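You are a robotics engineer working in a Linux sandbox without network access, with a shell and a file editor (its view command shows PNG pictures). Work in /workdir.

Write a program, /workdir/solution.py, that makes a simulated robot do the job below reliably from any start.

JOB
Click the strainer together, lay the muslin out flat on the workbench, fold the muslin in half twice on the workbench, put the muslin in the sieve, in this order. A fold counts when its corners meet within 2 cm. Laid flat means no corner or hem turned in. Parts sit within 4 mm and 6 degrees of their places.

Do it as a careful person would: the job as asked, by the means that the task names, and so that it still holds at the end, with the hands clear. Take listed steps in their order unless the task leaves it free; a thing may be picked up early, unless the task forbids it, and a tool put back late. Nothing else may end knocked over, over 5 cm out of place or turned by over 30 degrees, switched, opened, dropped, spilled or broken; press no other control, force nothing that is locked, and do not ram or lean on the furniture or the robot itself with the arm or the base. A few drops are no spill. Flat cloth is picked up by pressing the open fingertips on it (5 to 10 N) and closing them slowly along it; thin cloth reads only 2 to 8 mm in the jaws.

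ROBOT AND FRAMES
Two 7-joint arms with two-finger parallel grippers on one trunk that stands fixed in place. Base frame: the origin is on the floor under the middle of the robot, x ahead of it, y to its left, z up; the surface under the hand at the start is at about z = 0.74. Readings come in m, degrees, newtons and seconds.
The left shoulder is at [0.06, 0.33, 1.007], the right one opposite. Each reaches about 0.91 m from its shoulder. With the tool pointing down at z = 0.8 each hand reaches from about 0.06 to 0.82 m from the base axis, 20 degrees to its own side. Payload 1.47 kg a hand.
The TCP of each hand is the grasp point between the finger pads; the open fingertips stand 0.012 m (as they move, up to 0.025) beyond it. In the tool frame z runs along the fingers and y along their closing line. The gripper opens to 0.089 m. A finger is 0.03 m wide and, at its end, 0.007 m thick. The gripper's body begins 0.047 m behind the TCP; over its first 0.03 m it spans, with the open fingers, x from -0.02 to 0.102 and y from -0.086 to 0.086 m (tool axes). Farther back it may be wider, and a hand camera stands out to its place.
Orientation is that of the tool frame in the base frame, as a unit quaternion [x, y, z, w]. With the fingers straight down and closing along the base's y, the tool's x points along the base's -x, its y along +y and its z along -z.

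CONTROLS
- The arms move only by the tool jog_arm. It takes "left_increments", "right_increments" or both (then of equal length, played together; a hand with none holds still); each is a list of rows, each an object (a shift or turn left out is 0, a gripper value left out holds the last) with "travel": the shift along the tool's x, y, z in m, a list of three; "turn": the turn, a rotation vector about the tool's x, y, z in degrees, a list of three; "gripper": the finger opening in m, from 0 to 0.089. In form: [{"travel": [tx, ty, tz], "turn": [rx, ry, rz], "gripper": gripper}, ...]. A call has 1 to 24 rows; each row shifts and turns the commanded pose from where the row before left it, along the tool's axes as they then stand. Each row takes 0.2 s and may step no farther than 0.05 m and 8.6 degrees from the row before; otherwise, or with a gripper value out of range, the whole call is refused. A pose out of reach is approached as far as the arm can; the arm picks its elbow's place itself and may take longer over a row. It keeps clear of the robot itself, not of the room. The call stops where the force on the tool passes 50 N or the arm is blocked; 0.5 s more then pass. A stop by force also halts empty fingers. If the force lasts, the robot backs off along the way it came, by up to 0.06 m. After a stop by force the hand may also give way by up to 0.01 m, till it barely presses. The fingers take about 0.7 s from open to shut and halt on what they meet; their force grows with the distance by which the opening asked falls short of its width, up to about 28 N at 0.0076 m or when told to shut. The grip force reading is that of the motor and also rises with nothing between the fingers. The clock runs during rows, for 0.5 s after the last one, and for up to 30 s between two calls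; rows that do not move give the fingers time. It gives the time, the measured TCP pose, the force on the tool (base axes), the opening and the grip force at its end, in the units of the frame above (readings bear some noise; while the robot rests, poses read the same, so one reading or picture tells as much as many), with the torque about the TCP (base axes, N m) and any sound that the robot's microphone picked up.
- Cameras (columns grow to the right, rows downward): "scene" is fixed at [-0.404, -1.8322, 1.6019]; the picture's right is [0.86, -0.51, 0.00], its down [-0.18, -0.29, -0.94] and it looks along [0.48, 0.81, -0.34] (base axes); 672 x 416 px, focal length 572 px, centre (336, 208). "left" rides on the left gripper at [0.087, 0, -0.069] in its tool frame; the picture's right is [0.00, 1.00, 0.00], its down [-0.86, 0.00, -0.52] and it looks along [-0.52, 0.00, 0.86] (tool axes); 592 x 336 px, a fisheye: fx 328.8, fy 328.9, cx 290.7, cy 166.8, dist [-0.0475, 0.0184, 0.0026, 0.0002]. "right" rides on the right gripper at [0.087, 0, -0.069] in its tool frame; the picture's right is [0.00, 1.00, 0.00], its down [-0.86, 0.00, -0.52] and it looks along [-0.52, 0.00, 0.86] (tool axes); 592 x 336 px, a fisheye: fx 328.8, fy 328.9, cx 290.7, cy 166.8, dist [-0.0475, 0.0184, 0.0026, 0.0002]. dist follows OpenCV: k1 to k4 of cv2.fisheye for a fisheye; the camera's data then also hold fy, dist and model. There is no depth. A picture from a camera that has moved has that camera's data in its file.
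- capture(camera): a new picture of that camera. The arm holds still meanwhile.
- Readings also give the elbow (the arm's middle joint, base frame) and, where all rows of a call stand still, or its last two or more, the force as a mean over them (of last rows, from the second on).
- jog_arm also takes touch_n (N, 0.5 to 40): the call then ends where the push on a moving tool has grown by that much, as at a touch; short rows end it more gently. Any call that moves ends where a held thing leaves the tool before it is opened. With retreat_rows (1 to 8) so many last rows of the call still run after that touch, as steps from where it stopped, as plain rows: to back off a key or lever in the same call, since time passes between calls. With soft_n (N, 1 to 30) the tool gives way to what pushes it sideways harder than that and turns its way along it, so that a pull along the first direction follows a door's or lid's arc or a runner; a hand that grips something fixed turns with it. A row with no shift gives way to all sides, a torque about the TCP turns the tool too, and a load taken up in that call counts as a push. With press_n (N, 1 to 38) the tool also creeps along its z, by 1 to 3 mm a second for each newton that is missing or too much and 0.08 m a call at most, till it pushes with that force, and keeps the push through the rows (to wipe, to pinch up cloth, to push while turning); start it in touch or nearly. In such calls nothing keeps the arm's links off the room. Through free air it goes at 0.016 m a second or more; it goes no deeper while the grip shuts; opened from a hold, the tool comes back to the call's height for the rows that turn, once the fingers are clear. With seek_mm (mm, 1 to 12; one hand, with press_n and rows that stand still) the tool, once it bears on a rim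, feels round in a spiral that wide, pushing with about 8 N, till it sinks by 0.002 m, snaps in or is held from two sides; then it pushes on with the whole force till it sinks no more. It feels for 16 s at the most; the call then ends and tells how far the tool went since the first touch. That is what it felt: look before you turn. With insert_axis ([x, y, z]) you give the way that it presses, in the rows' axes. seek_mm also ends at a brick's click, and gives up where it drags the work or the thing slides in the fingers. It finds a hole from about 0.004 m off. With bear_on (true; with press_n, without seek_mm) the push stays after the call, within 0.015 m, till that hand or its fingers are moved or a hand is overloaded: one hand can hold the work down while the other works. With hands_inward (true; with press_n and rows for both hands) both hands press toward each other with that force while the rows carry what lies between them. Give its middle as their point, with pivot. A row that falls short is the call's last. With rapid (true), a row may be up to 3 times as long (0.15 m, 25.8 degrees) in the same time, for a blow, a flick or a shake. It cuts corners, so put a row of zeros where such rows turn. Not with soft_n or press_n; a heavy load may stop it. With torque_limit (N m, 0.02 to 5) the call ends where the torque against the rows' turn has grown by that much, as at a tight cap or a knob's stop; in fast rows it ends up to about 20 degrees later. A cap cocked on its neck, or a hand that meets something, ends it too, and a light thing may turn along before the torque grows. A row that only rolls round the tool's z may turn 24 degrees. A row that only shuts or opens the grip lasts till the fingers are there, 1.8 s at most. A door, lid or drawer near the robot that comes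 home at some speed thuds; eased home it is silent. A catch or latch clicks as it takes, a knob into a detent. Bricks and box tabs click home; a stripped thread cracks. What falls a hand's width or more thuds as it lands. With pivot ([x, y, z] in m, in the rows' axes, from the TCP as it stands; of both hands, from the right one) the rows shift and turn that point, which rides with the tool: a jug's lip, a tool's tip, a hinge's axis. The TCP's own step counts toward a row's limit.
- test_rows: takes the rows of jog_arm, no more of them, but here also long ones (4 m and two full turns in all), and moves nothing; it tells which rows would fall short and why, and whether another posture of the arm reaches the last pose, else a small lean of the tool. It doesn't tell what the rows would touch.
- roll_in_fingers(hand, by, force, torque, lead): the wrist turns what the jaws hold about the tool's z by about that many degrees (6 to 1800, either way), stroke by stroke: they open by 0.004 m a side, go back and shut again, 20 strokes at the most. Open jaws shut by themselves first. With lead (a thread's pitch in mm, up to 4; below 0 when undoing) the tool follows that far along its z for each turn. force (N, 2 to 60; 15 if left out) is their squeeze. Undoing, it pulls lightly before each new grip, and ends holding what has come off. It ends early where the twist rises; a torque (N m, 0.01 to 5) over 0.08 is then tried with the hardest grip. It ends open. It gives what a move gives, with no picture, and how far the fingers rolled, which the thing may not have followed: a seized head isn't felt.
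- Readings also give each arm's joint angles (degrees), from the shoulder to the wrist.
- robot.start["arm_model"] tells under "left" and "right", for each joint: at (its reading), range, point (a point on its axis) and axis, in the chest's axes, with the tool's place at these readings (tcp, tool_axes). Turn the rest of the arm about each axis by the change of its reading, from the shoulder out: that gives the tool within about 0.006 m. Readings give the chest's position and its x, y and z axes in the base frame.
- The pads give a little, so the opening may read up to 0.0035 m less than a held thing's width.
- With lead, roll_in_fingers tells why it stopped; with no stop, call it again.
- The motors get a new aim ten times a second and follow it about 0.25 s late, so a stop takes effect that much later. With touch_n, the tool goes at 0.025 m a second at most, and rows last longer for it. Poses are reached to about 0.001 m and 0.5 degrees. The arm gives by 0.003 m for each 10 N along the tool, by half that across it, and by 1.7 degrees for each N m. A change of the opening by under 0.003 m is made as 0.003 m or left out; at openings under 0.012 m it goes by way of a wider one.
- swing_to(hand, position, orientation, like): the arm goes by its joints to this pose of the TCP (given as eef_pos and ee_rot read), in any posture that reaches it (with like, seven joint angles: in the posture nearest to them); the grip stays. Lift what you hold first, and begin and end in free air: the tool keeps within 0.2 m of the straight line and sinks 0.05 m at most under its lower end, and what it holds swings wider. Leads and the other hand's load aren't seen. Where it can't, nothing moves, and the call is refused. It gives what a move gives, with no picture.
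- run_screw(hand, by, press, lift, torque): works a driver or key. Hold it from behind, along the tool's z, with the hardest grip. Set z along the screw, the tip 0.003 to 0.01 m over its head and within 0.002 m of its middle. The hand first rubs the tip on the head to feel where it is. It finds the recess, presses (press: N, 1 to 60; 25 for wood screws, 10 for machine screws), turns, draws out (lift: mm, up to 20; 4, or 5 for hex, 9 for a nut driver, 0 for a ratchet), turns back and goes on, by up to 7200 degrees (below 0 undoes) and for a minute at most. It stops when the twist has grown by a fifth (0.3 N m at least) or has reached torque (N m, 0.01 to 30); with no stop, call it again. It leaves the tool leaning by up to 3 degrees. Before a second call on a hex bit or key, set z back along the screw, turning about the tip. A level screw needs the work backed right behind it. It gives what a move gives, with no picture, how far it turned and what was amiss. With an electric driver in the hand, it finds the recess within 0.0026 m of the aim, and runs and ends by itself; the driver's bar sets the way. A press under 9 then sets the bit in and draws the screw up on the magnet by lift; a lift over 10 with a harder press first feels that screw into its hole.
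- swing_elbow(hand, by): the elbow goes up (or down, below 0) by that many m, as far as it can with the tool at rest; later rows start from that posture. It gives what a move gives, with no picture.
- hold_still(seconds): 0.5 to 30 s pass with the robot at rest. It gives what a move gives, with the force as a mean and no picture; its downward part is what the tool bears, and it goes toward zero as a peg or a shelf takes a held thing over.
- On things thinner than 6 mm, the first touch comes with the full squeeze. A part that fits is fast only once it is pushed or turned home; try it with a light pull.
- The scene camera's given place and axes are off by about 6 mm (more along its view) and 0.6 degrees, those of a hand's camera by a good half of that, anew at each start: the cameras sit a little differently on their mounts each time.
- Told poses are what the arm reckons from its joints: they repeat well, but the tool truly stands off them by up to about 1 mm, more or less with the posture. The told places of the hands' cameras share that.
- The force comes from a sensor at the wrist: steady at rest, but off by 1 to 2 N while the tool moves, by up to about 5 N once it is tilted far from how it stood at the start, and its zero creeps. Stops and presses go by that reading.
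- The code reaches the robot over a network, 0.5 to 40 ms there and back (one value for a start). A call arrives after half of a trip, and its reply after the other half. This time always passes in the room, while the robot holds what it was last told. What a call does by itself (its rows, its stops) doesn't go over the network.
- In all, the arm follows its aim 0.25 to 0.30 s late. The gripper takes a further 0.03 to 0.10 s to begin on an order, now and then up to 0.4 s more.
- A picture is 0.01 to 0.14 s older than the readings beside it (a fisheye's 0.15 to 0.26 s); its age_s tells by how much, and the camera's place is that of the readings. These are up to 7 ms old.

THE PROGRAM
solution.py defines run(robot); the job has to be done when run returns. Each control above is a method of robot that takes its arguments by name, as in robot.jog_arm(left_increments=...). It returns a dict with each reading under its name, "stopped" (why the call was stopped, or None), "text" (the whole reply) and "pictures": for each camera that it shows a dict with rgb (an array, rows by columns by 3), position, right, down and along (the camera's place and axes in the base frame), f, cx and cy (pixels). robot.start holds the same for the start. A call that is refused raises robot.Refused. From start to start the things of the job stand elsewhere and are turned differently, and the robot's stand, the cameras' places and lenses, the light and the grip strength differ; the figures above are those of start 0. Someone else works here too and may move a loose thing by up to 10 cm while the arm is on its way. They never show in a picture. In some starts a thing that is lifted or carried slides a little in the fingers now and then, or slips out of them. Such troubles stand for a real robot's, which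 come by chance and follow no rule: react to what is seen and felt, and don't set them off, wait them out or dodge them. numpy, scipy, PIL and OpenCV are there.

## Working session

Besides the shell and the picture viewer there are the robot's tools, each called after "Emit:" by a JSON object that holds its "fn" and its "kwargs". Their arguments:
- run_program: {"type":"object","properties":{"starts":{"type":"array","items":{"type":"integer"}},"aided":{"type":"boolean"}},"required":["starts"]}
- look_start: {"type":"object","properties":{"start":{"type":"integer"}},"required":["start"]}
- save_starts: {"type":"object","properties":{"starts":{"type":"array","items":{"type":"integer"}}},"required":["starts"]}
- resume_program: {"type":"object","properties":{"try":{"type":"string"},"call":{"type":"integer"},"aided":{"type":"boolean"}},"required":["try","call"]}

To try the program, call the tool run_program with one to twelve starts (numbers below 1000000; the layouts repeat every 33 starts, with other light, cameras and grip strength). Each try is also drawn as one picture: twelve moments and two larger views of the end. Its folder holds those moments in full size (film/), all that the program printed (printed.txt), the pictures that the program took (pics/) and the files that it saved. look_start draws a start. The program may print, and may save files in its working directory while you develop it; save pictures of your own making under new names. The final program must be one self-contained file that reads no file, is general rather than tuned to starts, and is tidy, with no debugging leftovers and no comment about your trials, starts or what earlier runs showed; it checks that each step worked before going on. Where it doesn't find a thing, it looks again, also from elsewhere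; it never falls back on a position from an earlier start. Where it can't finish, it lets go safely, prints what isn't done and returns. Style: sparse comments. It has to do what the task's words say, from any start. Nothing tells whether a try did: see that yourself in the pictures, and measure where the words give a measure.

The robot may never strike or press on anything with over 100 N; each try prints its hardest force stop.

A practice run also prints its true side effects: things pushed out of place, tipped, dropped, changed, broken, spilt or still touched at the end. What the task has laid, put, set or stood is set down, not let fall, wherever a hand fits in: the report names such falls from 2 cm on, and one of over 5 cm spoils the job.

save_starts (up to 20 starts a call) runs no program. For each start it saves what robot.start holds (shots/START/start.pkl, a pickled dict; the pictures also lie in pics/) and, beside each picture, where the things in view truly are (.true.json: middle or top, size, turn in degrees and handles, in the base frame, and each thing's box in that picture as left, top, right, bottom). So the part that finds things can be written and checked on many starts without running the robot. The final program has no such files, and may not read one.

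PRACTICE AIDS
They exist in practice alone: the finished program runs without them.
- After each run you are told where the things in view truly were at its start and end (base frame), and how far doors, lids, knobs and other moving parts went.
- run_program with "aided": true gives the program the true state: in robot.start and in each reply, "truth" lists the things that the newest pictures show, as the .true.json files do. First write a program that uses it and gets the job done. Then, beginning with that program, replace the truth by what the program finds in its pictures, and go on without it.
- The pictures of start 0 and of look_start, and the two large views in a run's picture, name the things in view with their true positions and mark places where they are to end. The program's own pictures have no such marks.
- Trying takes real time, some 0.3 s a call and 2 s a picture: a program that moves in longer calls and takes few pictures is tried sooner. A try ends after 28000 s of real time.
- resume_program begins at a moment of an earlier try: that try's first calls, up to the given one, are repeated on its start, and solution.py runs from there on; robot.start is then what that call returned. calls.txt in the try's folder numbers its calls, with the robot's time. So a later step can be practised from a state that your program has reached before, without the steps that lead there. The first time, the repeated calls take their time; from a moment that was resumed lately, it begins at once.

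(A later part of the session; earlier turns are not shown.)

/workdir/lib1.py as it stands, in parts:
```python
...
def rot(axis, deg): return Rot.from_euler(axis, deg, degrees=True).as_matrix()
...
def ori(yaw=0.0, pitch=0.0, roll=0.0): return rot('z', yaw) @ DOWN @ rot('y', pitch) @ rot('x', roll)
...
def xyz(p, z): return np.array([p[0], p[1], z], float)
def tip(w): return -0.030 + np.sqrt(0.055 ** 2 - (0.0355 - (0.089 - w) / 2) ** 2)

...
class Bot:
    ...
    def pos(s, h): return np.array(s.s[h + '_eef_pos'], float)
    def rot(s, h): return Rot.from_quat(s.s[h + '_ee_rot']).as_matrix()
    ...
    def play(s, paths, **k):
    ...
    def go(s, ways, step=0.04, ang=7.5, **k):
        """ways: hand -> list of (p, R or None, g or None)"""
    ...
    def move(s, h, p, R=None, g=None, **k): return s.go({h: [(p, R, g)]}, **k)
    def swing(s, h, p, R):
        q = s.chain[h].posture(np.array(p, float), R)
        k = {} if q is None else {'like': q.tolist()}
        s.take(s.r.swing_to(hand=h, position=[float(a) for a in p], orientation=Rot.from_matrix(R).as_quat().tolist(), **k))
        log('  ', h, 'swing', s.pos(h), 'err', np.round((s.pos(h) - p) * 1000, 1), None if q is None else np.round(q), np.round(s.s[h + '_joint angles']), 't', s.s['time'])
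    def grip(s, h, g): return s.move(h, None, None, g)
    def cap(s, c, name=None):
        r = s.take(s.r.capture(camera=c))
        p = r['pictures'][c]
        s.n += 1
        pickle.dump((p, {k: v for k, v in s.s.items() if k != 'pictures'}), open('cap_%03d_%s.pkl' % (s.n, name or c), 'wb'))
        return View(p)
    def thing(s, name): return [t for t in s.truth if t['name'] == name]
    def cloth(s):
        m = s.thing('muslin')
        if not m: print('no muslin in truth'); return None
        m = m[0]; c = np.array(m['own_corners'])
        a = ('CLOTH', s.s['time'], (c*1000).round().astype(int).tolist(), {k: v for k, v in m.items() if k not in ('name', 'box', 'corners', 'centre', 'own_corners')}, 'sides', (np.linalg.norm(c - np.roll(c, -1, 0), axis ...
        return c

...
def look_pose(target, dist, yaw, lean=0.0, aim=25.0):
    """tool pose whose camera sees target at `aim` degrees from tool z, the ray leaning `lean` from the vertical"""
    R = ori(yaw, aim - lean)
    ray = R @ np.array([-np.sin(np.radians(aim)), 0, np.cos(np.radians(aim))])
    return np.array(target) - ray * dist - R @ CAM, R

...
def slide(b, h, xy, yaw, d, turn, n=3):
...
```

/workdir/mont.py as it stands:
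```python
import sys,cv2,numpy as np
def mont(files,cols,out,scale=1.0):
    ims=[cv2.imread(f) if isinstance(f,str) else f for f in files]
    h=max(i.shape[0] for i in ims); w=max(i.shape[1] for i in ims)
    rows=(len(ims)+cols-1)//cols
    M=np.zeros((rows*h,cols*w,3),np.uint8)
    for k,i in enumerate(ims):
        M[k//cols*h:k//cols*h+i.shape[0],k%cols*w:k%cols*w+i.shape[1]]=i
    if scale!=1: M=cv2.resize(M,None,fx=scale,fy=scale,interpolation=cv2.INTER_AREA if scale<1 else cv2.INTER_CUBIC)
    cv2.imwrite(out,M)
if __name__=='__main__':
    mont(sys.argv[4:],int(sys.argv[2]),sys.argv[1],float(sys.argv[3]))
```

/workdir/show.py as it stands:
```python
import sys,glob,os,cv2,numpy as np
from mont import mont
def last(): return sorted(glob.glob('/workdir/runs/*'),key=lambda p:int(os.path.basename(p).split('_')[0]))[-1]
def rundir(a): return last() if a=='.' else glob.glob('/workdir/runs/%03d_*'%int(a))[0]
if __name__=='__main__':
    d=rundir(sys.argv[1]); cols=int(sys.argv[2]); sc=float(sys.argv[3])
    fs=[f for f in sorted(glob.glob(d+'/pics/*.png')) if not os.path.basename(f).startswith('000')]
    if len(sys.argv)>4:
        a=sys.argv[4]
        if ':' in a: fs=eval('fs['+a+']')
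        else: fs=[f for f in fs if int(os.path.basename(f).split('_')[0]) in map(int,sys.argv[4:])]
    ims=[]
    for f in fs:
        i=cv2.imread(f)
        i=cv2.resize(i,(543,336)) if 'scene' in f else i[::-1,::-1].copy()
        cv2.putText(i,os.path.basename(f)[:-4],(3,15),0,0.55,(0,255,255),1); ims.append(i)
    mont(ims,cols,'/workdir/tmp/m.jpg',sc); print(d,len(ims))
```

View /workdir/tmp/m.jpg

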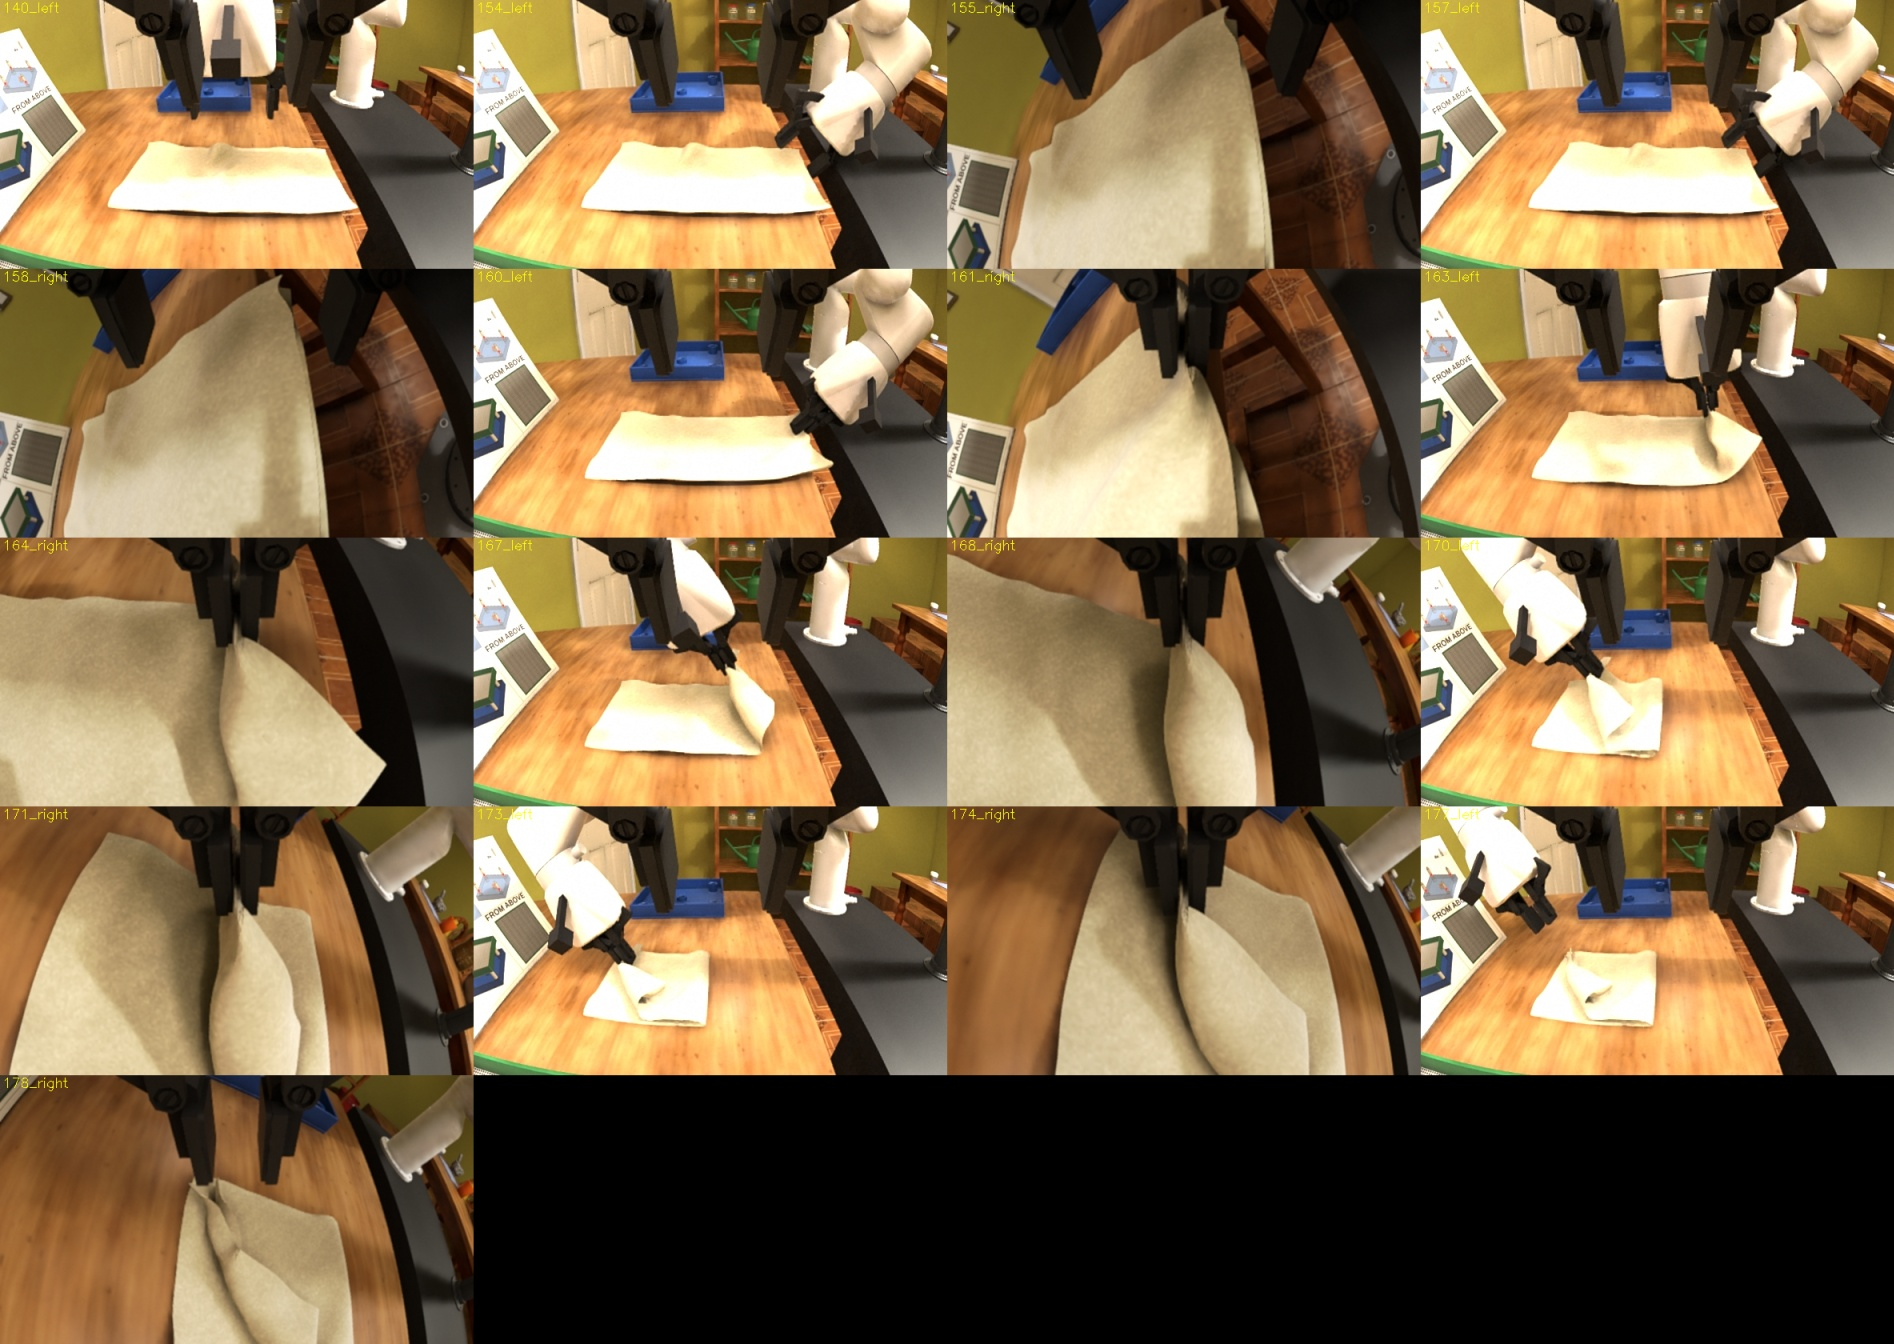

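```bash
cd /workdir; cat > e2.py <<'EOF'
def run(robot):
    b = Bot(robot)
    h = 'right'; XE = 0.24; Y = -0.003
    slide(b, h, [0.375, 0], -90, [0.007, 0], 1)
    R = ori(-90, 0, -33); W = 0.085
    def low(x, z, w): return (np.array([x, Y, z]) + R[:, 1] * w / 2 - R[:, 2] * tip(w), R, w)
    b.go({h: [low(XE - 0.02, 0.82, W), low(XE - 0.032, 0.745, W), low(XE - 0.022, 0.725, W), low(XE - 0.004, 0.712, W)]}, step=0.02)
    b.cap('left'); b.cap(h); b.cloth()
    b.play({h: [low(XE - 0.004, z, W) for z in np.linspace(0.712, 0.745, 7)] + [low(XE - 0.004, 0.745, g) for g in np.linspace(W, 0.03, 8)]})
    b.cap('left'); b.cap(h); b.cloth()
    b.play({h: [low(XE - 0.004, 0.745, g) for g in np.linspace(0.03, 0, 5)]})
    b.cap('left'); b.cap(h); b.cloth()
    def at(x, z, roll):
        R = ori(-90, 0, roll); return (np.array([x, Y, z]) - R[:, 2] * 0.0245, R, None)
    for w in ([at(0.26, 0.765, -15), at(0.29, 0.78, 10)], [at(0.34, 0.80, 30)], [at(0.40, 0.805, 35),at(0.46, 0.79, 35)], [at(0.505, 0.755, 30)]):
        b.go({h: w}, step=0.015)
        b.cap('left'); b.cap(h); b.cloth()
    b.grip(h, 0.02)
    b.move(h, b.pos(h) - b.rot(h)[:, 2] * 0.08, step=0.02)
    b.cap('left'); b.cap(h); b.cloth()
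EOF
cat lib1.py e2.py > solution.py
```

```text
(no output)
```

Emit:
{"fn": "resume_program", "kwargs": {"try": "019_start7", "call": 111, "aided": true}}

```text
start 7: the program ran to its end; ended at 183 s after 30 calls; force stops 0; side effects: none; picture: runs/022_start7/film.png
truly, at the start (base frame, m): catch basin middle [0.373, -0.278, 0.758], turned -96.0 degrees; mesh tray middle [0.542, 0.324, 0.773], turned -176.0 degrees; drain plug middle [0.372, 0.362, 0.766], turned 169.0 degrees; stand leg middle [0.347, 0.491, 0.79], turned -60.0 degrees; stand leg middle [0.313, 0.399, 0.79], turned -170.0 degrees; stand leg middle [0.281, 0.35, 0.79], turned -53.0 degrees; stand leg middle [0.336, 0.25, 0.79], turned 113.0 degrees; muslin middle [0.611, -0.288, 0.76], its own corners [[0.703, -0.225, 0.741], [0.667, -0.337, 0.741], [0.616, -0.435, 0.761], [0.49, -0.223, 0.759]], 33% lying open; workbench top [0.63, 0.3, 0.74], turned -90.0 degrees; sieve top [0.542, 0.324, 0.767], turned -176.0 degrees; strainer board middle [0.451, 0.353, 0.751], turned -99.0 degrees; strainer leaflet middle [0.808, 0.068, 0.873], turned -90.0 degrees
truly, at the end (base frame, m): catch basin middle [0.452, -0.351, 0.758], turned -90.0 degrees; mesh tray middle [0.542, 0.324, 0.773], turned -176.0 degrees; stand leg middle [0.281, 0.35, 0.79], turned -53.0 degrees; stand leg middle [0.336, 0.25, 0.79], turned 113.0 degrees; muslin middle [0.457, 0.003, 0.744], its own corners [[0.524, -0.074, 0.751], [0.54, -0.078, 0.749], [0.539, -0.084, 0.741], [0.52, -0.072, 0.76]], 26% lying open; sieve top [0.542, 0.324, 0.767], turned -176.0 degrees; strainer leaflet middle [0.808, 0.068, 0.873], turned -90.0 degrees; strainer board middle [0.451, 0.353, 0.751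], turned -99.0 degrees
CLOTH 167.3 [[219, -77, 743], [538, -79, 750], [537, -84, 741], [218, -76, 734]] {'top_z': 0.754, 'lies_open': 0.49} sides [319  10 319   9] 0.0396 0.0871
CLOTH 171.0 [[219, -76, 742], [538, -79, 750], [537, -84, 741], [217, -74, 737]] {'top_z': 0.755, 'lies_open': 0.49} sides [319  10 320   6] 0.0396 0.0336
CLOTH 172.6 [[216, -75, 744], [538, -78, 750], [537, -84, 741], [215, -72, 736]] {'top_z': 0.756, 'lies_open': 0.49} sides [322  11 322   9] 0.0396 0.0024
CLOTH 174.6 [[285, -65, 813], [538, -78, 750], [537, -84, 741], [272, -60, 810]] {'top_z': 0.817, 'lies_open': 0.41} sides [261  11 275  14] 0.0396 0.0019
CLOTH 176.0 [[367, -70, 798], [538, -78, 750], [537, -84, 741], [357, -72, 803]] {'top_z': 0.816, 'lies_open': 0.37} sides [178  11 191  11] 0.0396 0.0019
CLOTH 178.6 [[488, -69, 785], [538, -78, 750], [537, -84, 741], [480, -70, 789]] {'top_z': 0.805, 'lies_open': 0.28} sides [62 11 76  9] 0.0396 0.0019
CLOTH 179.9 [[522, -74, 759], [540, -78, 750], [538, -84, 741], [517, -74, 766]] {'top_z': 0.772, 'lies_open': 0.26} sides [21 11 34  9] 0.0396 0.0019
CLOTH 182.5 [[524, -74, 751], [540, -78, 749], [539, -84, 741], [520, -72, 760]] {'top_z': 0.76, 'lies_open': 0.26} sides [17 10 29 10] 0.0396 0.0199
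```

```bash
cd /workdir; python3 show.py . 4 0.75 1:;  grep '!!' runs/022*/log.txt
```

```text
/workdir/runs/022_start7 16
   !! ["stopped in row 9 (right hand): the force on the tool changed by as much as was asked; the commanded pose now lies on the row's line, as far along as the tool got"]
```

View /workdir/tmp/m.jpg

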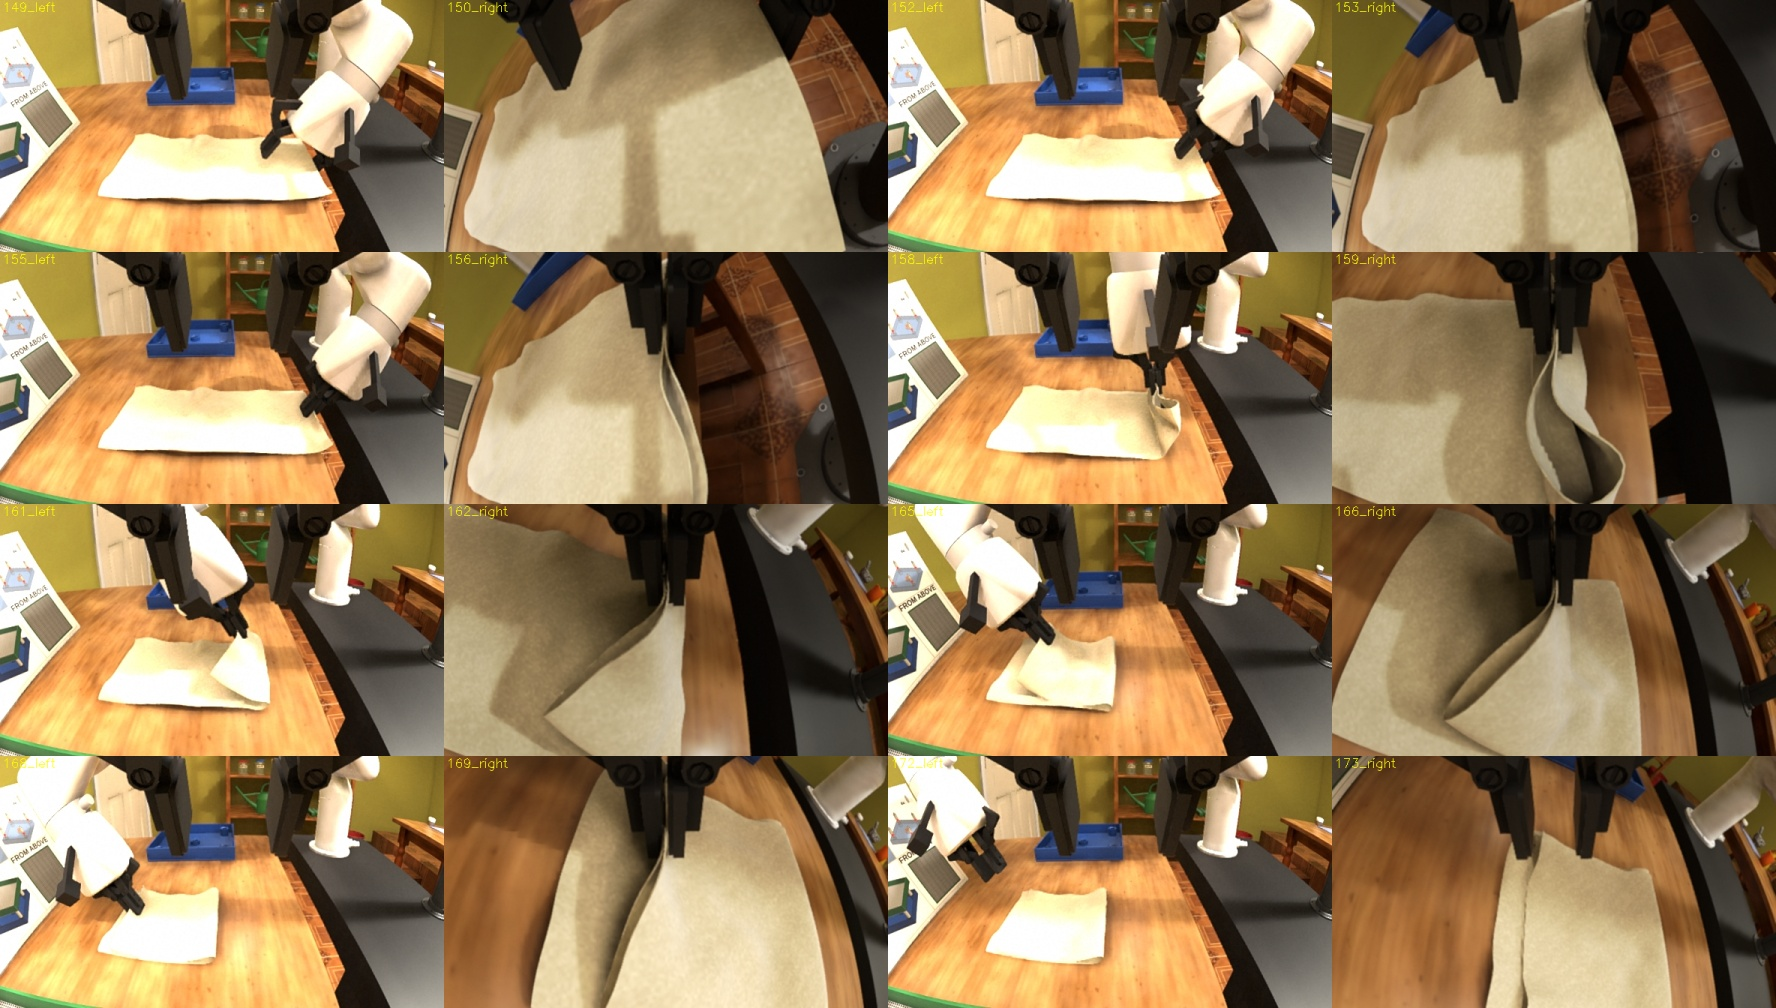

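```bash
cd /workdir; tail -22 runs/022*/calls.txt | tr '\n' ';'; cat >> lib1.py <<'EOF'
def scoop(b, h, XE, Y, yaw=-90):
    sg = 1 if yaw == -90 else -1
    R = ori(yaw, 0, -33 * sg); W = 0.085
    def low(x, z, w): return (np.array([x, Y, z]) + sg * R[:, 1] * w / 2 - R[:, 2] * tip(w), R, w)
    b.go({h: [low(XE - 0.02, 0.82, W), low(XE - 0.036, 0.745, W), low(XE - 0.024, 0.725, W), low(XE - 0.004, 0.712, W)]}, step=0.02)
    b.play({h: [low(XE - 0.004, z, W) for z in np.linspace(0.712, 0.745, 7)] + [low(XE - 0.004, 0.745, g) for g in np.linspace(W, 0.0, 12)]})
def tipat(x, y, z, roll, yaw=-90):
    R = ori(yaw, 0, roll if yaw == -90 else -roll); return (np.array([x, y, z]) - R[:, 2] * 0.0245, R, None)
EOF
cat > e2.py <<'EOF'
def run(robot):
    b = Bot(robot)
    h = 'right'; XE = 0.24; Y = -0.008
    b.go({h: [tipat(0.505, Y, 0.765, 35), tipat(0.524, Y, 0.752, 35)]}, step=0.015)
    b.cap('left'); b.cloth()
    b.grip(h, 0.016)
    b.go({h: [(b.pos(h) + [0.03, 0, 0.01],), (b.pos(h) + [0.03, 0, 0.08],)]}, step=0.015)
    b.cap('left'); b.cap(h); c = b.cloth()
    xy = c[:, :2].mean(0) + [-0.012, 0.012]
    b.move(h, xyz(xy, 0.82), ori(-90), 0.0)
    b.move(h, xyz(xy, 0.785))
    b.move(h, xyz(xy, 0.755), touch_n=5, step=0.002)
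    b.play({h: [(b.pos(h), b.rot(h))] * 6}, press_n=10)
    b.move(h, xyz(xy, 0.85))
    b.cap('left'); b.cap(h); c = b.cloth()
EOF
cat lib1.py e2.py > solution.py
```

```text
120 171.0 s jog_arm;121 171.0 s capture;122 171.0 s capture;123 172.6 s jog_arm;124 172.6 s capture;125 172.6 s capture;126 174.6 s jog_arm;127 174.6 s capture;128 174.6 s capture;129 176.0 s jog_arm;130 176.0 s capture;131 176.0 s capture;132 178.6 s jog_arm;133 178.6 s capture;134 178.6 s capture;135 179.9 s jog_arm;136 180.0 s capture;137 180.0 s capture;138 180.9 s jog_arm;139 182.5 s jog_arm;140 182.5 s capture;141 182.5 s capture;
```

Emit:
{"fn": "resume_program", "kwargs": {"try": "022_start7", "call": 132, "aided": true}}

```text
start 7: the program ran to its end; ended at 192 s after 13 calls; force stops 0; side effects: none; picture: runs/023_start7/film.png
truly, at the start (base frame, m): catch basin middle [0.373, -0.278, 0.758], turned -96.0 degrees; mesh tray middle [0.542, 0.324, 0.773], turned -176.0 degrees; drain plug middle [0.372, 0.362, 0.766], turned 169.0 degrees; stand leg middle [0.347, 0.491, 0.79], turned -60.0 degrees; stand leg middle [0.313, 0.399, 0.79], turned -170.0 degrees; stand leg middle [0.281, 0.35, 0.79], turned -53.0 degrees; stand leg middle [0.336, 0.25, 0.79], turned 113.0 degrees; muslin middle [0.611, -0.288, 0.76], its own corners [[0.703, -0.225, 0.741], [0.667, -0.337, 0.741], [0.616, -0.435, 0.761], [0.49, -0.223, 0.759]], 33% lying open; workbench top [0.63, 0.3, 0.74], turned -90.0 degrees; sieve top [0.542, 0.324, 0.767], turned -176.0 degrees; strainer board middle [0.451, 0.353, 0.751], turned -99.0 degrees; strainer leaflet middle [0.808, 0.068, 0.873], turned -90.0 degrees
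truly, at the end (base frame, m): catch basin middle [0.452, -0.351, 0.758], turned -90.0 degrees; mesh tray middle [0.542, 0.324, 0.773], turned -176.0 degrees; stand leg middle [0.347, 0.491, 0.79], turned -60.0 degrees; stand leg middle [0.313, 0.399, 0.79], turned -170.0 degrees; stand leg middle [0.281, 0.35, 0.79], turned -53.0 degrees; stand leg middle [0.336, 0.25, 0.79], turned 113.0 degrees; muslin middle [0.466, 0.002, 0.743], its own corners [[0.541, -0.08, 0.745], [0.541, -0.079, 0.744], [0.54, -0.083, 0.741], [0.539, -0.08, 0.75]], 26% lying open; sieve top [0.542, 0.324, 0.767], turned -176.0 degrees; strainer board middle [0.451, 0.353, 0.751], turned -99.0 degrees; strainer leaflet middle [0.808, 0.068, 0.873], turned -90.0 degrees
CLOTH 180.3 [[540, -80, 755], [541, -78, 748], [540, -83, 741], [537, -79, 762]] {'top_z': 0.769, 'lies_open': 0.26} sides [ 7  9 22  8] 0.0396 0.0019
CLOTH 182.4 [[541, -80, 745], [541, -79, 744], [540, -83, 741], [540, -79, 749]] {'top_z': 0.754, 'lies_open': 0.26} sides [1 5 9 4] 0.0396 0.0161
CLOTH 191.5 [[541, -80, 745], [541, -79, 744], [540, -83, 741], [539, -80, 750]] {'top_z': 0.754, 'lies_open': 0.26} sides [ 1  5 10  5] 0.0396 0.0
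```

```bash
cd /workdir; python3 show.py . 3 1;  grep '!!' runs/023*/log.txt; tail -3 runs/023*/calls.txt
```

```text
/workdir/runs/023_start7 5
   !! ['right hand out of reach, approached as far as the arm can: row 3 (row 3: the arm is stretched; short by 0.012 m and 0.0 degrees)']
   !! ["stopped in row 12 (right hand): the force on the tool changed by as much as was asked; the commanded pose now lies on the row's line, as far along as the tool got"]
143 191.5 s jog_arm
144 191.6 s capture
145 191.6 s capture
```

View /workdir/tmp/m.jpg

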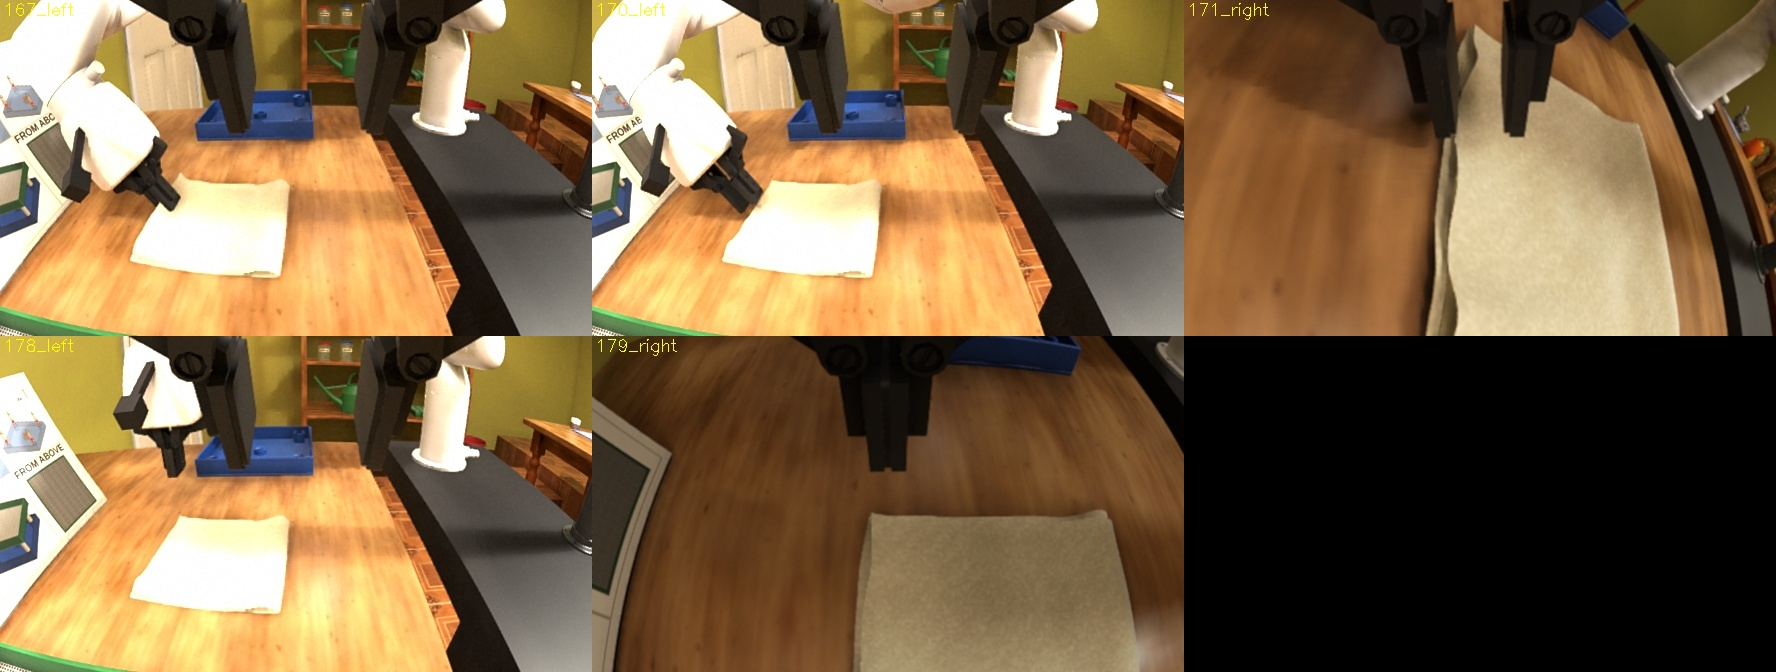

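```bash
cd /workdir; cat > e2.py <<'EOF'
TURN = 0; HALF = 0.075; 
def run(robot):
    b = Bot(robot)
    XE = 0.24
    h = 'right'
    b.move('left', [0.35, 0.35, 1.0], ori(90))
    mid = np.array([0.466, 0.002])
    slide(b, h, mid, -90 - TURN / 2, np.array([XE - 0.024 + HALF, 0.0]) - mid, TURN * 1.09)
    b.cap(h); b.cloth()
    p, R = look_pose([0.42, 0.2, 0.82], 0.45, 65 - 360, 65)
    b.swing(h, p, R)
    h = 'left'
    b.swing(h, [0.28, 0.0, 0.9], ori(-90, 0, -20))
    scoop(b, h, XE, 0.0)
    b.cap('right'); b.cap(h); b.cloth()
    L = 2 * HALF - 0.02; X = 0.542 - HALF + 0.02; Z = 0.767
    for w in ([tipat(XE + 0.01, 0, 0.80, -45), tipat(XE + 0.06, 0, 0.74 + L + 0.02, -35)], [tipat(0.5, 0.1, 0.85 + L, -35), tipat(X + L, 0.324, Z + L + 0.05, -35)],
              [tipat(X + L * 0.95, 0.324, Z + L, -35), tipat(X + L * 0.6, 0.324, Z + L * 0.65, -45)], [tipat(X + L * 0.2, 0.324, Z + L * 0.3, -45), tipat(X, 0.324, Z + 0.015, -33)]):
        b.go({h: w}, step=0.02)
        b.cap('right'); b.cap(h); b.cloth()
    b.grip(h, 0.02)
    b.move(h, b.pos(h) - b.rot(h)[:, 2] * 0.08, step=0.015)
    b.cap('right'); b.cap(h); b.cloth()
EOF
cat lib1.py e2.py > solution.py
```

```text
(no output)
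```

Emit:
{"fn": "resume_program", "kwargs": {"try": "023_start7", "call": 143, "aided": true}}

```text
start 7: the program crashed; ended at 211 s after 9 calls; force stops 0; side effects: none; picture: runs/024_start7/film.png
truly, at the start (base frame, m): catch basin middle [0.373, -0.278, 0.758], turned -96.0 degrees; mesh tray middle [0.542, 0.324, 0.773], turned -176.0 degrees; drain plug middle [0.372, 0.362, 0.766], turned 169.0 degrees; stand leg middle [0.347, 0.491, 0.79], turned -60.0 degrees; stand leg middle [0.313, 0.399, 0.79], turned -170.0 degrees; stand leg middle [0.281, 0.35, 0.79], turned -53.0 degrees; stand leg middle [0.336, 0.25, 0.79], turned 113.0 degrees; muslin middle [0.611, -0.288, 0.76], its own corners [[0.703, -0.225, 0.741], [0.667, -0.337, 0.741], [0.616, -0.435, 0.761], [0.49, -0.223, 0.759]], 33% lying open; workbench top [0.63, 0.3, 0.74], turned -90.0 degrees; sieve top [0.542, 0.324, 0.767], turned -176.0 degrees; strainer board middle [0.451, 0.353, 0.751], turned -99.0 degrees; strainer leaflet middle [0.808, 0.068, 0.873], turned -90.0 degrees
truly, at the end (base frame, m): catch basin middle [0.452, -0.351, 0.758], turned -90.0 degrees; mesh tray middle [0.542, 0.324, 0.773], turned -176.0 degrees; drain plug middle [0.372, 0.362, 0.766], turned 169.0 degrees; stand leg middle [0.313, 0.399, 0.79], turned -170.0 degrees; stand leg middle [0.281, 0.35, 0.79], turned -53.0 degrees; stand leg middle [0.336, 0.25, 0.79], turned 113.0 degrees; muslin middle [0.292, -0.001, 0.742], its own corners [[0.367, -0.083, 0.745], [0.367, -0.082, 0.744], [0.366, -0.085, 0.741], [0.365, -0.083, 0.75]], 26% lying open; sieve top [0.542, 0.324, 0.767], turned -176.0 degrees; strainer board middle [0.451, 0.353, 0.751], turned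 -99.0 degrees
CLOTH 206.5 [[367, -83, 745], [367, -82, 744], [366, -85, 741], [365, -83, 750]] {'top_z': 0.752, 'lies_open': 0.26} sides [1 4 9 5] 0.0396 0.0888
Traceback (most recent call last):
  File "solution.py", line 218, in run
    b.swing(h, [0.28, 0.0, 0.9], ori(-90, 0, -20))
    ~~~~~~~^^^^^^^^^^^^^^^^^^^^^^^^^^^^^^^^^^^^^^^
  File "solution.py", line 146, in swing
    s.take(s.r.swing_to(hand=h, position=[float(a) for a in p], orientation=Rot.from_matrix(R).as_quat().tolist(), **k))
           ~~~~~~~~~~~~^^^^^^^^^^^^^^^^^^^^^^^^^^^^^^^^^^^^^^^^^^^^^^^^^^^^^^^^^^^^^^^^^^^^^^^^^^^^^^^^^^^^^^^^^^^^^^^^
Refused: it found no way there; nothing moved
```

```bash
cd /workdir; python3 show.py . 4 0.75;  grep '!!' runs/024*/log.txt; tail -3 runs/024*/calls.txt
```

```text
/workdir/runs/024_start7 1
   !! ['left hand out of reach, approached as far as the arm can: row 24 (row 24: joint 2, 7 at its end (1 is at the shoulder); short by 0.003 m and 4.0 degrees)']
   !! ["stopped in row 8 (right hand): the force on the tool changed by as much as was asked; the commanded pose now lies on the row's line, as far along as the tool got"]
   !! ['right hand out of reach, approached as far as the arm can: row 2 (row 2: the arm would meet the other arm; short by 0.024 m and 0.0 degrees)']
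149 206.5 s jog_arm
150 206.5 s capture
151 210.7 s swing_to
```

View /workdir/tmp/m.jpg

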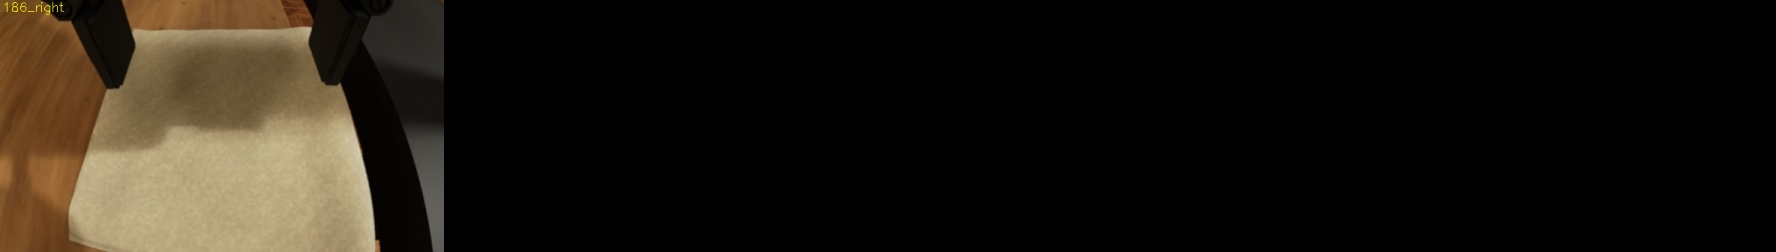

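```bash
cd /workdir; cat > e2.py <<'EOF'
TURN = 0; HALF = 0.075; 
def run(robot):
    b = Bot(robot)
    XE = 0.24
    h = 'right'
    p, R = look_pose([0.42, 0.15, 0.82], 0.45, 100 - 360, 65)
    b.swing(h, p, R)
    h = 'left'
    b.swing(h, [0.30, 0.08, 0.93], ori(-90, 0, -20))
    scoop(b, h, XE, 0.0)
    b.cap('right'); b.cap(h); b.cloth()
    L = 2 * HALF - 0.02; X = 0.542 - HALF + 0.02; Z = 0.767
    for w in ([tipat(XE + 0.01, 0, 0.80, -45), tipat(XE + 0.06, 0, 0.74 + L + 0.02, -35)], [tipat(0.5, 0.1, 0.85 + L, -35), tipat(X + L, 0.324, Z + L + 0.05, -35)],
              [tipat(X + L * 0.95, 0.324, Z + L, -35), tipat(X + L * 0.6, 0.324, Z + L * 0.65, -45)], [tipat(X + L * 0.2, 0.324, Z + L * 0.3, -45), tipat(X, 0.324, Z + 0.015, -33)]):
        b.go({h: w}, step=0.02)
        b.cap('right'); b.cap(h); b.cloth()
    b.grip(h, 0.02)
    b.move(h, b.pos(h) - b.rot(h)[:, 2] * 0.08, step=0.015)
    b.cap('right'); b.cap(h); b.cloth()
EOF
cat lib1.py e2.py > solution.py
```

```text
(no output)
```

Emit:
{"fn": "resume_program", "kwargs": {"try": "024_start7", "call": 150, "aided": true}}

```text
start 7: the program ran to its end; ended at 238 s after 23 calls; force stops 0; side effects: none; picture: runs/025_start7/film.png
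truly, at the start (base frame, m): catch basin middle [0.373, -0.278, 0.758], turned -96.0 degrees; mesh tray middle [0.542, 0.324, 0.773], turned -176.0 degrees; drain plug middle [0.372, 0.362, 0.766], turned 169.0 degrees; stand leg middle [0.347, 0.491, 0.79], turned -60.0 degrees; stand leg middle [0.313, 0.399, 0.79], turned -170.0 degrees; stand leg middle [0.281, 0.35, 0.79], turned -53.0 degrees; stand leg middle [0.336, 0.25, 0.79], turned 113.0 degrees; muslin middle [0.611, -0.288, 0.76], its own corners [[0.703, -0.225, 0.741], [0.667, -0.337, 0.741], [0.616, -0.435, 0.761], [0.49, -0.223, 0.759]], 33% lying open; workbench top [0.63, 0.3, 0.74], turned -90.0 degrees; sieve top [0.542, 0.324, 0.767], turned -176.0 degrees; strainer board middle [0.451, 0.353, 0.751], turned -99.0 degrees; strainer leaflet middle [0.808, 0.068, 0.873], turned -90.0 degrees
truly, at the end (base frame, m): catch basin middle [0.452, -0.351, 0.758], turned -90.0 degrees; mesh tray middle [0.542, 0.324, 0.773], turned -176.0 degrees; drain plug middle [0.372, 0.362, 0.766], turned 169.0 degrees; stand leg middle [0.347, 0.491, 0.79], turned -60.0 degrees; stand leg middle [0.313, 0.399, 0.79], turned -170.0 degrees; stand leg middle [0.281, 0.35, 0.79], turned -53.0 degrees; stand leg middle [0.336, 0.25, 0.79], turned 113.0 degrees; muslin middle [0.527, 0.329, 0.772], its own corners [[0.605, 0.247, 0.772], [0.61, 0.255, 0.771], [0.591, 0.245, 0.768], [0.596, 0.245, 0.778]], 26% lying open; sieve top [0.542, 0.324, 0.767], turned -176.0 degrees; strainer board middle [0.451, 0.353, 0.751], turned -99.0 degrees; strainer leaflet middle [0.808, 0.068, 0.873], turned -90.0 degrees
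CLOTH 221.6 [[357, -81, 745], [365, -81, 745], [364, -85, 741], [350, -81, 753]] {'top_z': 0.763, 'lies_open': 0.24} sides [ 8  6 19 11] 0.0137 0.0888
CLOTH 224.0 [[315, -71, 771], [313, -64, 758], [305, -73, 753], [322, -74, 781]] {'top_z': 0.91, 'lies_open': 0.08} sides [15 13 33 13] 0.0132 0.0888
CLOTH 230.2 [[627, 252, 827], [624, 259, 814], [615, 248, 809], [633, 248, 837]] {'top_z': 0.968, 'lies_open': 0.08} sides [15 15 33 12] 0.0132 0.0888
CLOTH 233.0 [[616, 248, 769], [608, 262, 768], [592, 246, 768], [622, 248, 774]] {'top_z': 0.87, 'lies_open': 0.13} sides [16 23 31  8] 0.0137 0.0888
CLOTH 234.9 [[609, 247, 772], [610, 254, 770], [591, 245, 768], [601, 244, 778]] {'top_z': 0.803, 'lies_open': 0.23} sides [ 7 21 14 10] 0.0132 0.0888
CLOTH 237.6 [[605, 247, 772], [610, 255, 771], [591, 245, 768], [596, 245, 778]] {'top_z': 0.789, 'lies_open': 0.26} sides [ 9 22 11 11] 0.0204 0.0888
```

```bash
cd /workdir; python3 show.py . 4 0.75;  grep '!!' runs/025*/log.txt; tail -3 runs/025*/calls.txt
```

```text
/workdir/runs/025_start7 13
171 237.6 s jog_arm
172 237.6 s capture
173 237.7 s capture
```

View /workdir/tmp/m.jpg

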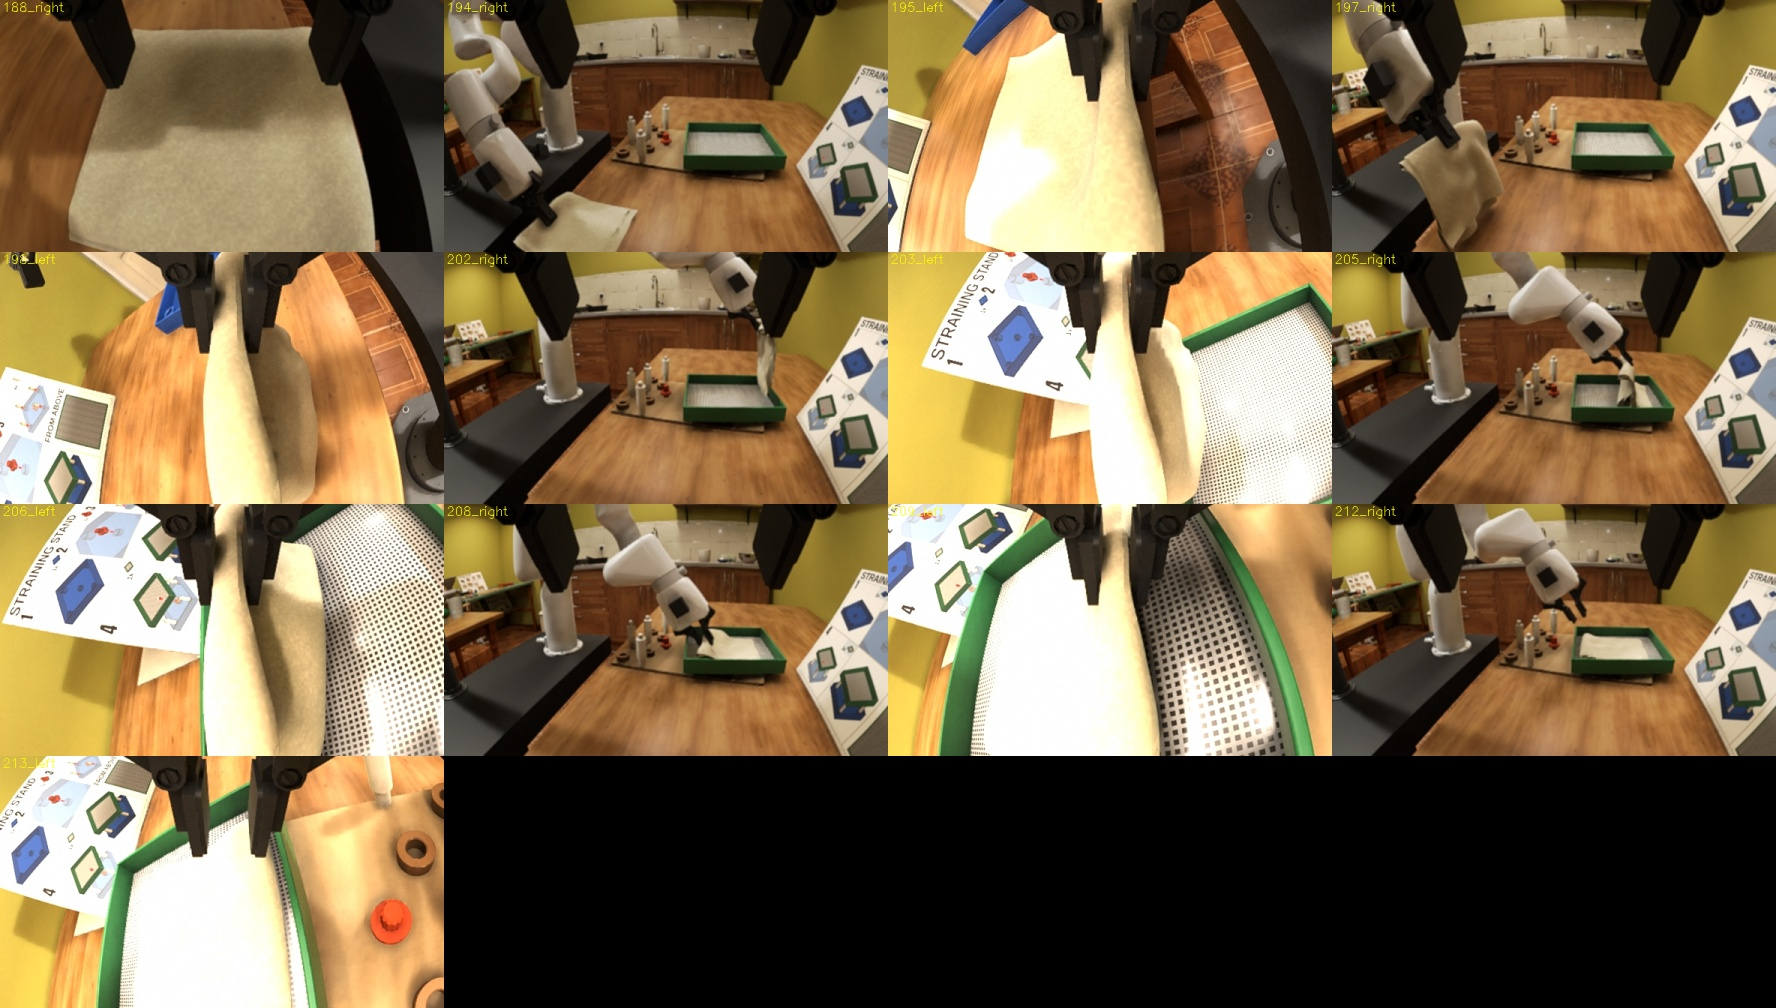

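```bash
cd /workdir; cat > e2.py <<'EOF'
TURN = -132; HALF = 0.112; OVER = 0.034; DY = 0
def run(robot):
    b = Bot(robot)
    XE = 0.24
    h = 'right'
    b.swing('left', [0.35, 0.40, 1.0], ori(-90))
    mid = np.array([0.466, 0.002])
    slide(b, h, mid, -60, np.array([XE - OVER + HALF, 0.0]) - mid, TURN * 1.03)
    b.cap(h); c = b.cloth(); print(b.thing('muslin')[0]['centre'])
    p, R = look_pose([0.42, 0.15, 0.82], 0.45, 100 - 360, 55)
    b.swing(h, p, R)
    h = 'left'
    b.swing(h, [0.30, 0.08, 0.93], ori(-90, 0, -20))
    Y = c[:, 1].mean() + DY
    scoop(b, h, XE, Y)
    b.cap('right'); b.cap(h); b.cloth()
    L = 2 * HALF - 0.028; Z = 0.767; A = 4 + 45
    def T(d, z, roll):
        p, R, _ = tipat(d - HALF + 0.035, 0, z, roll)
        return (rot('z', A) @ p + [0.542, 0.324, 0], rot('z', A) @ R, None)
    for w in ([tipat(XE + 0.01, Y, 0.80, -45), tipat(XE + 0.06, Y, 0.74 + L + 0.02, -35)], [tipat(0.5, 0.1, 0.85 + L, -35), T(L, Z + L + 0.05, -35)],
              [T(L * 0.9, Z + L, -35), T(L * 0.6, Z + L * 0.65, -45)], [T(L * 0.2, Z + L * 0.3, -45), T(0, Z + 0.03, -33)]):
        b.go({h: w}, step=0.02)
        b.cap('right'); b.cap(h); b.cloth()
    b.grip(h, 0.025)
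    b.move(h, b.pos(h) - b.rot(h)[:, 2] * 0.08, step=0.015)
    b.cap('right'); b.cap(h); b.cloth()
EOF
cat lib1.py e2.py > solution.py
```

```text
(no output)
```

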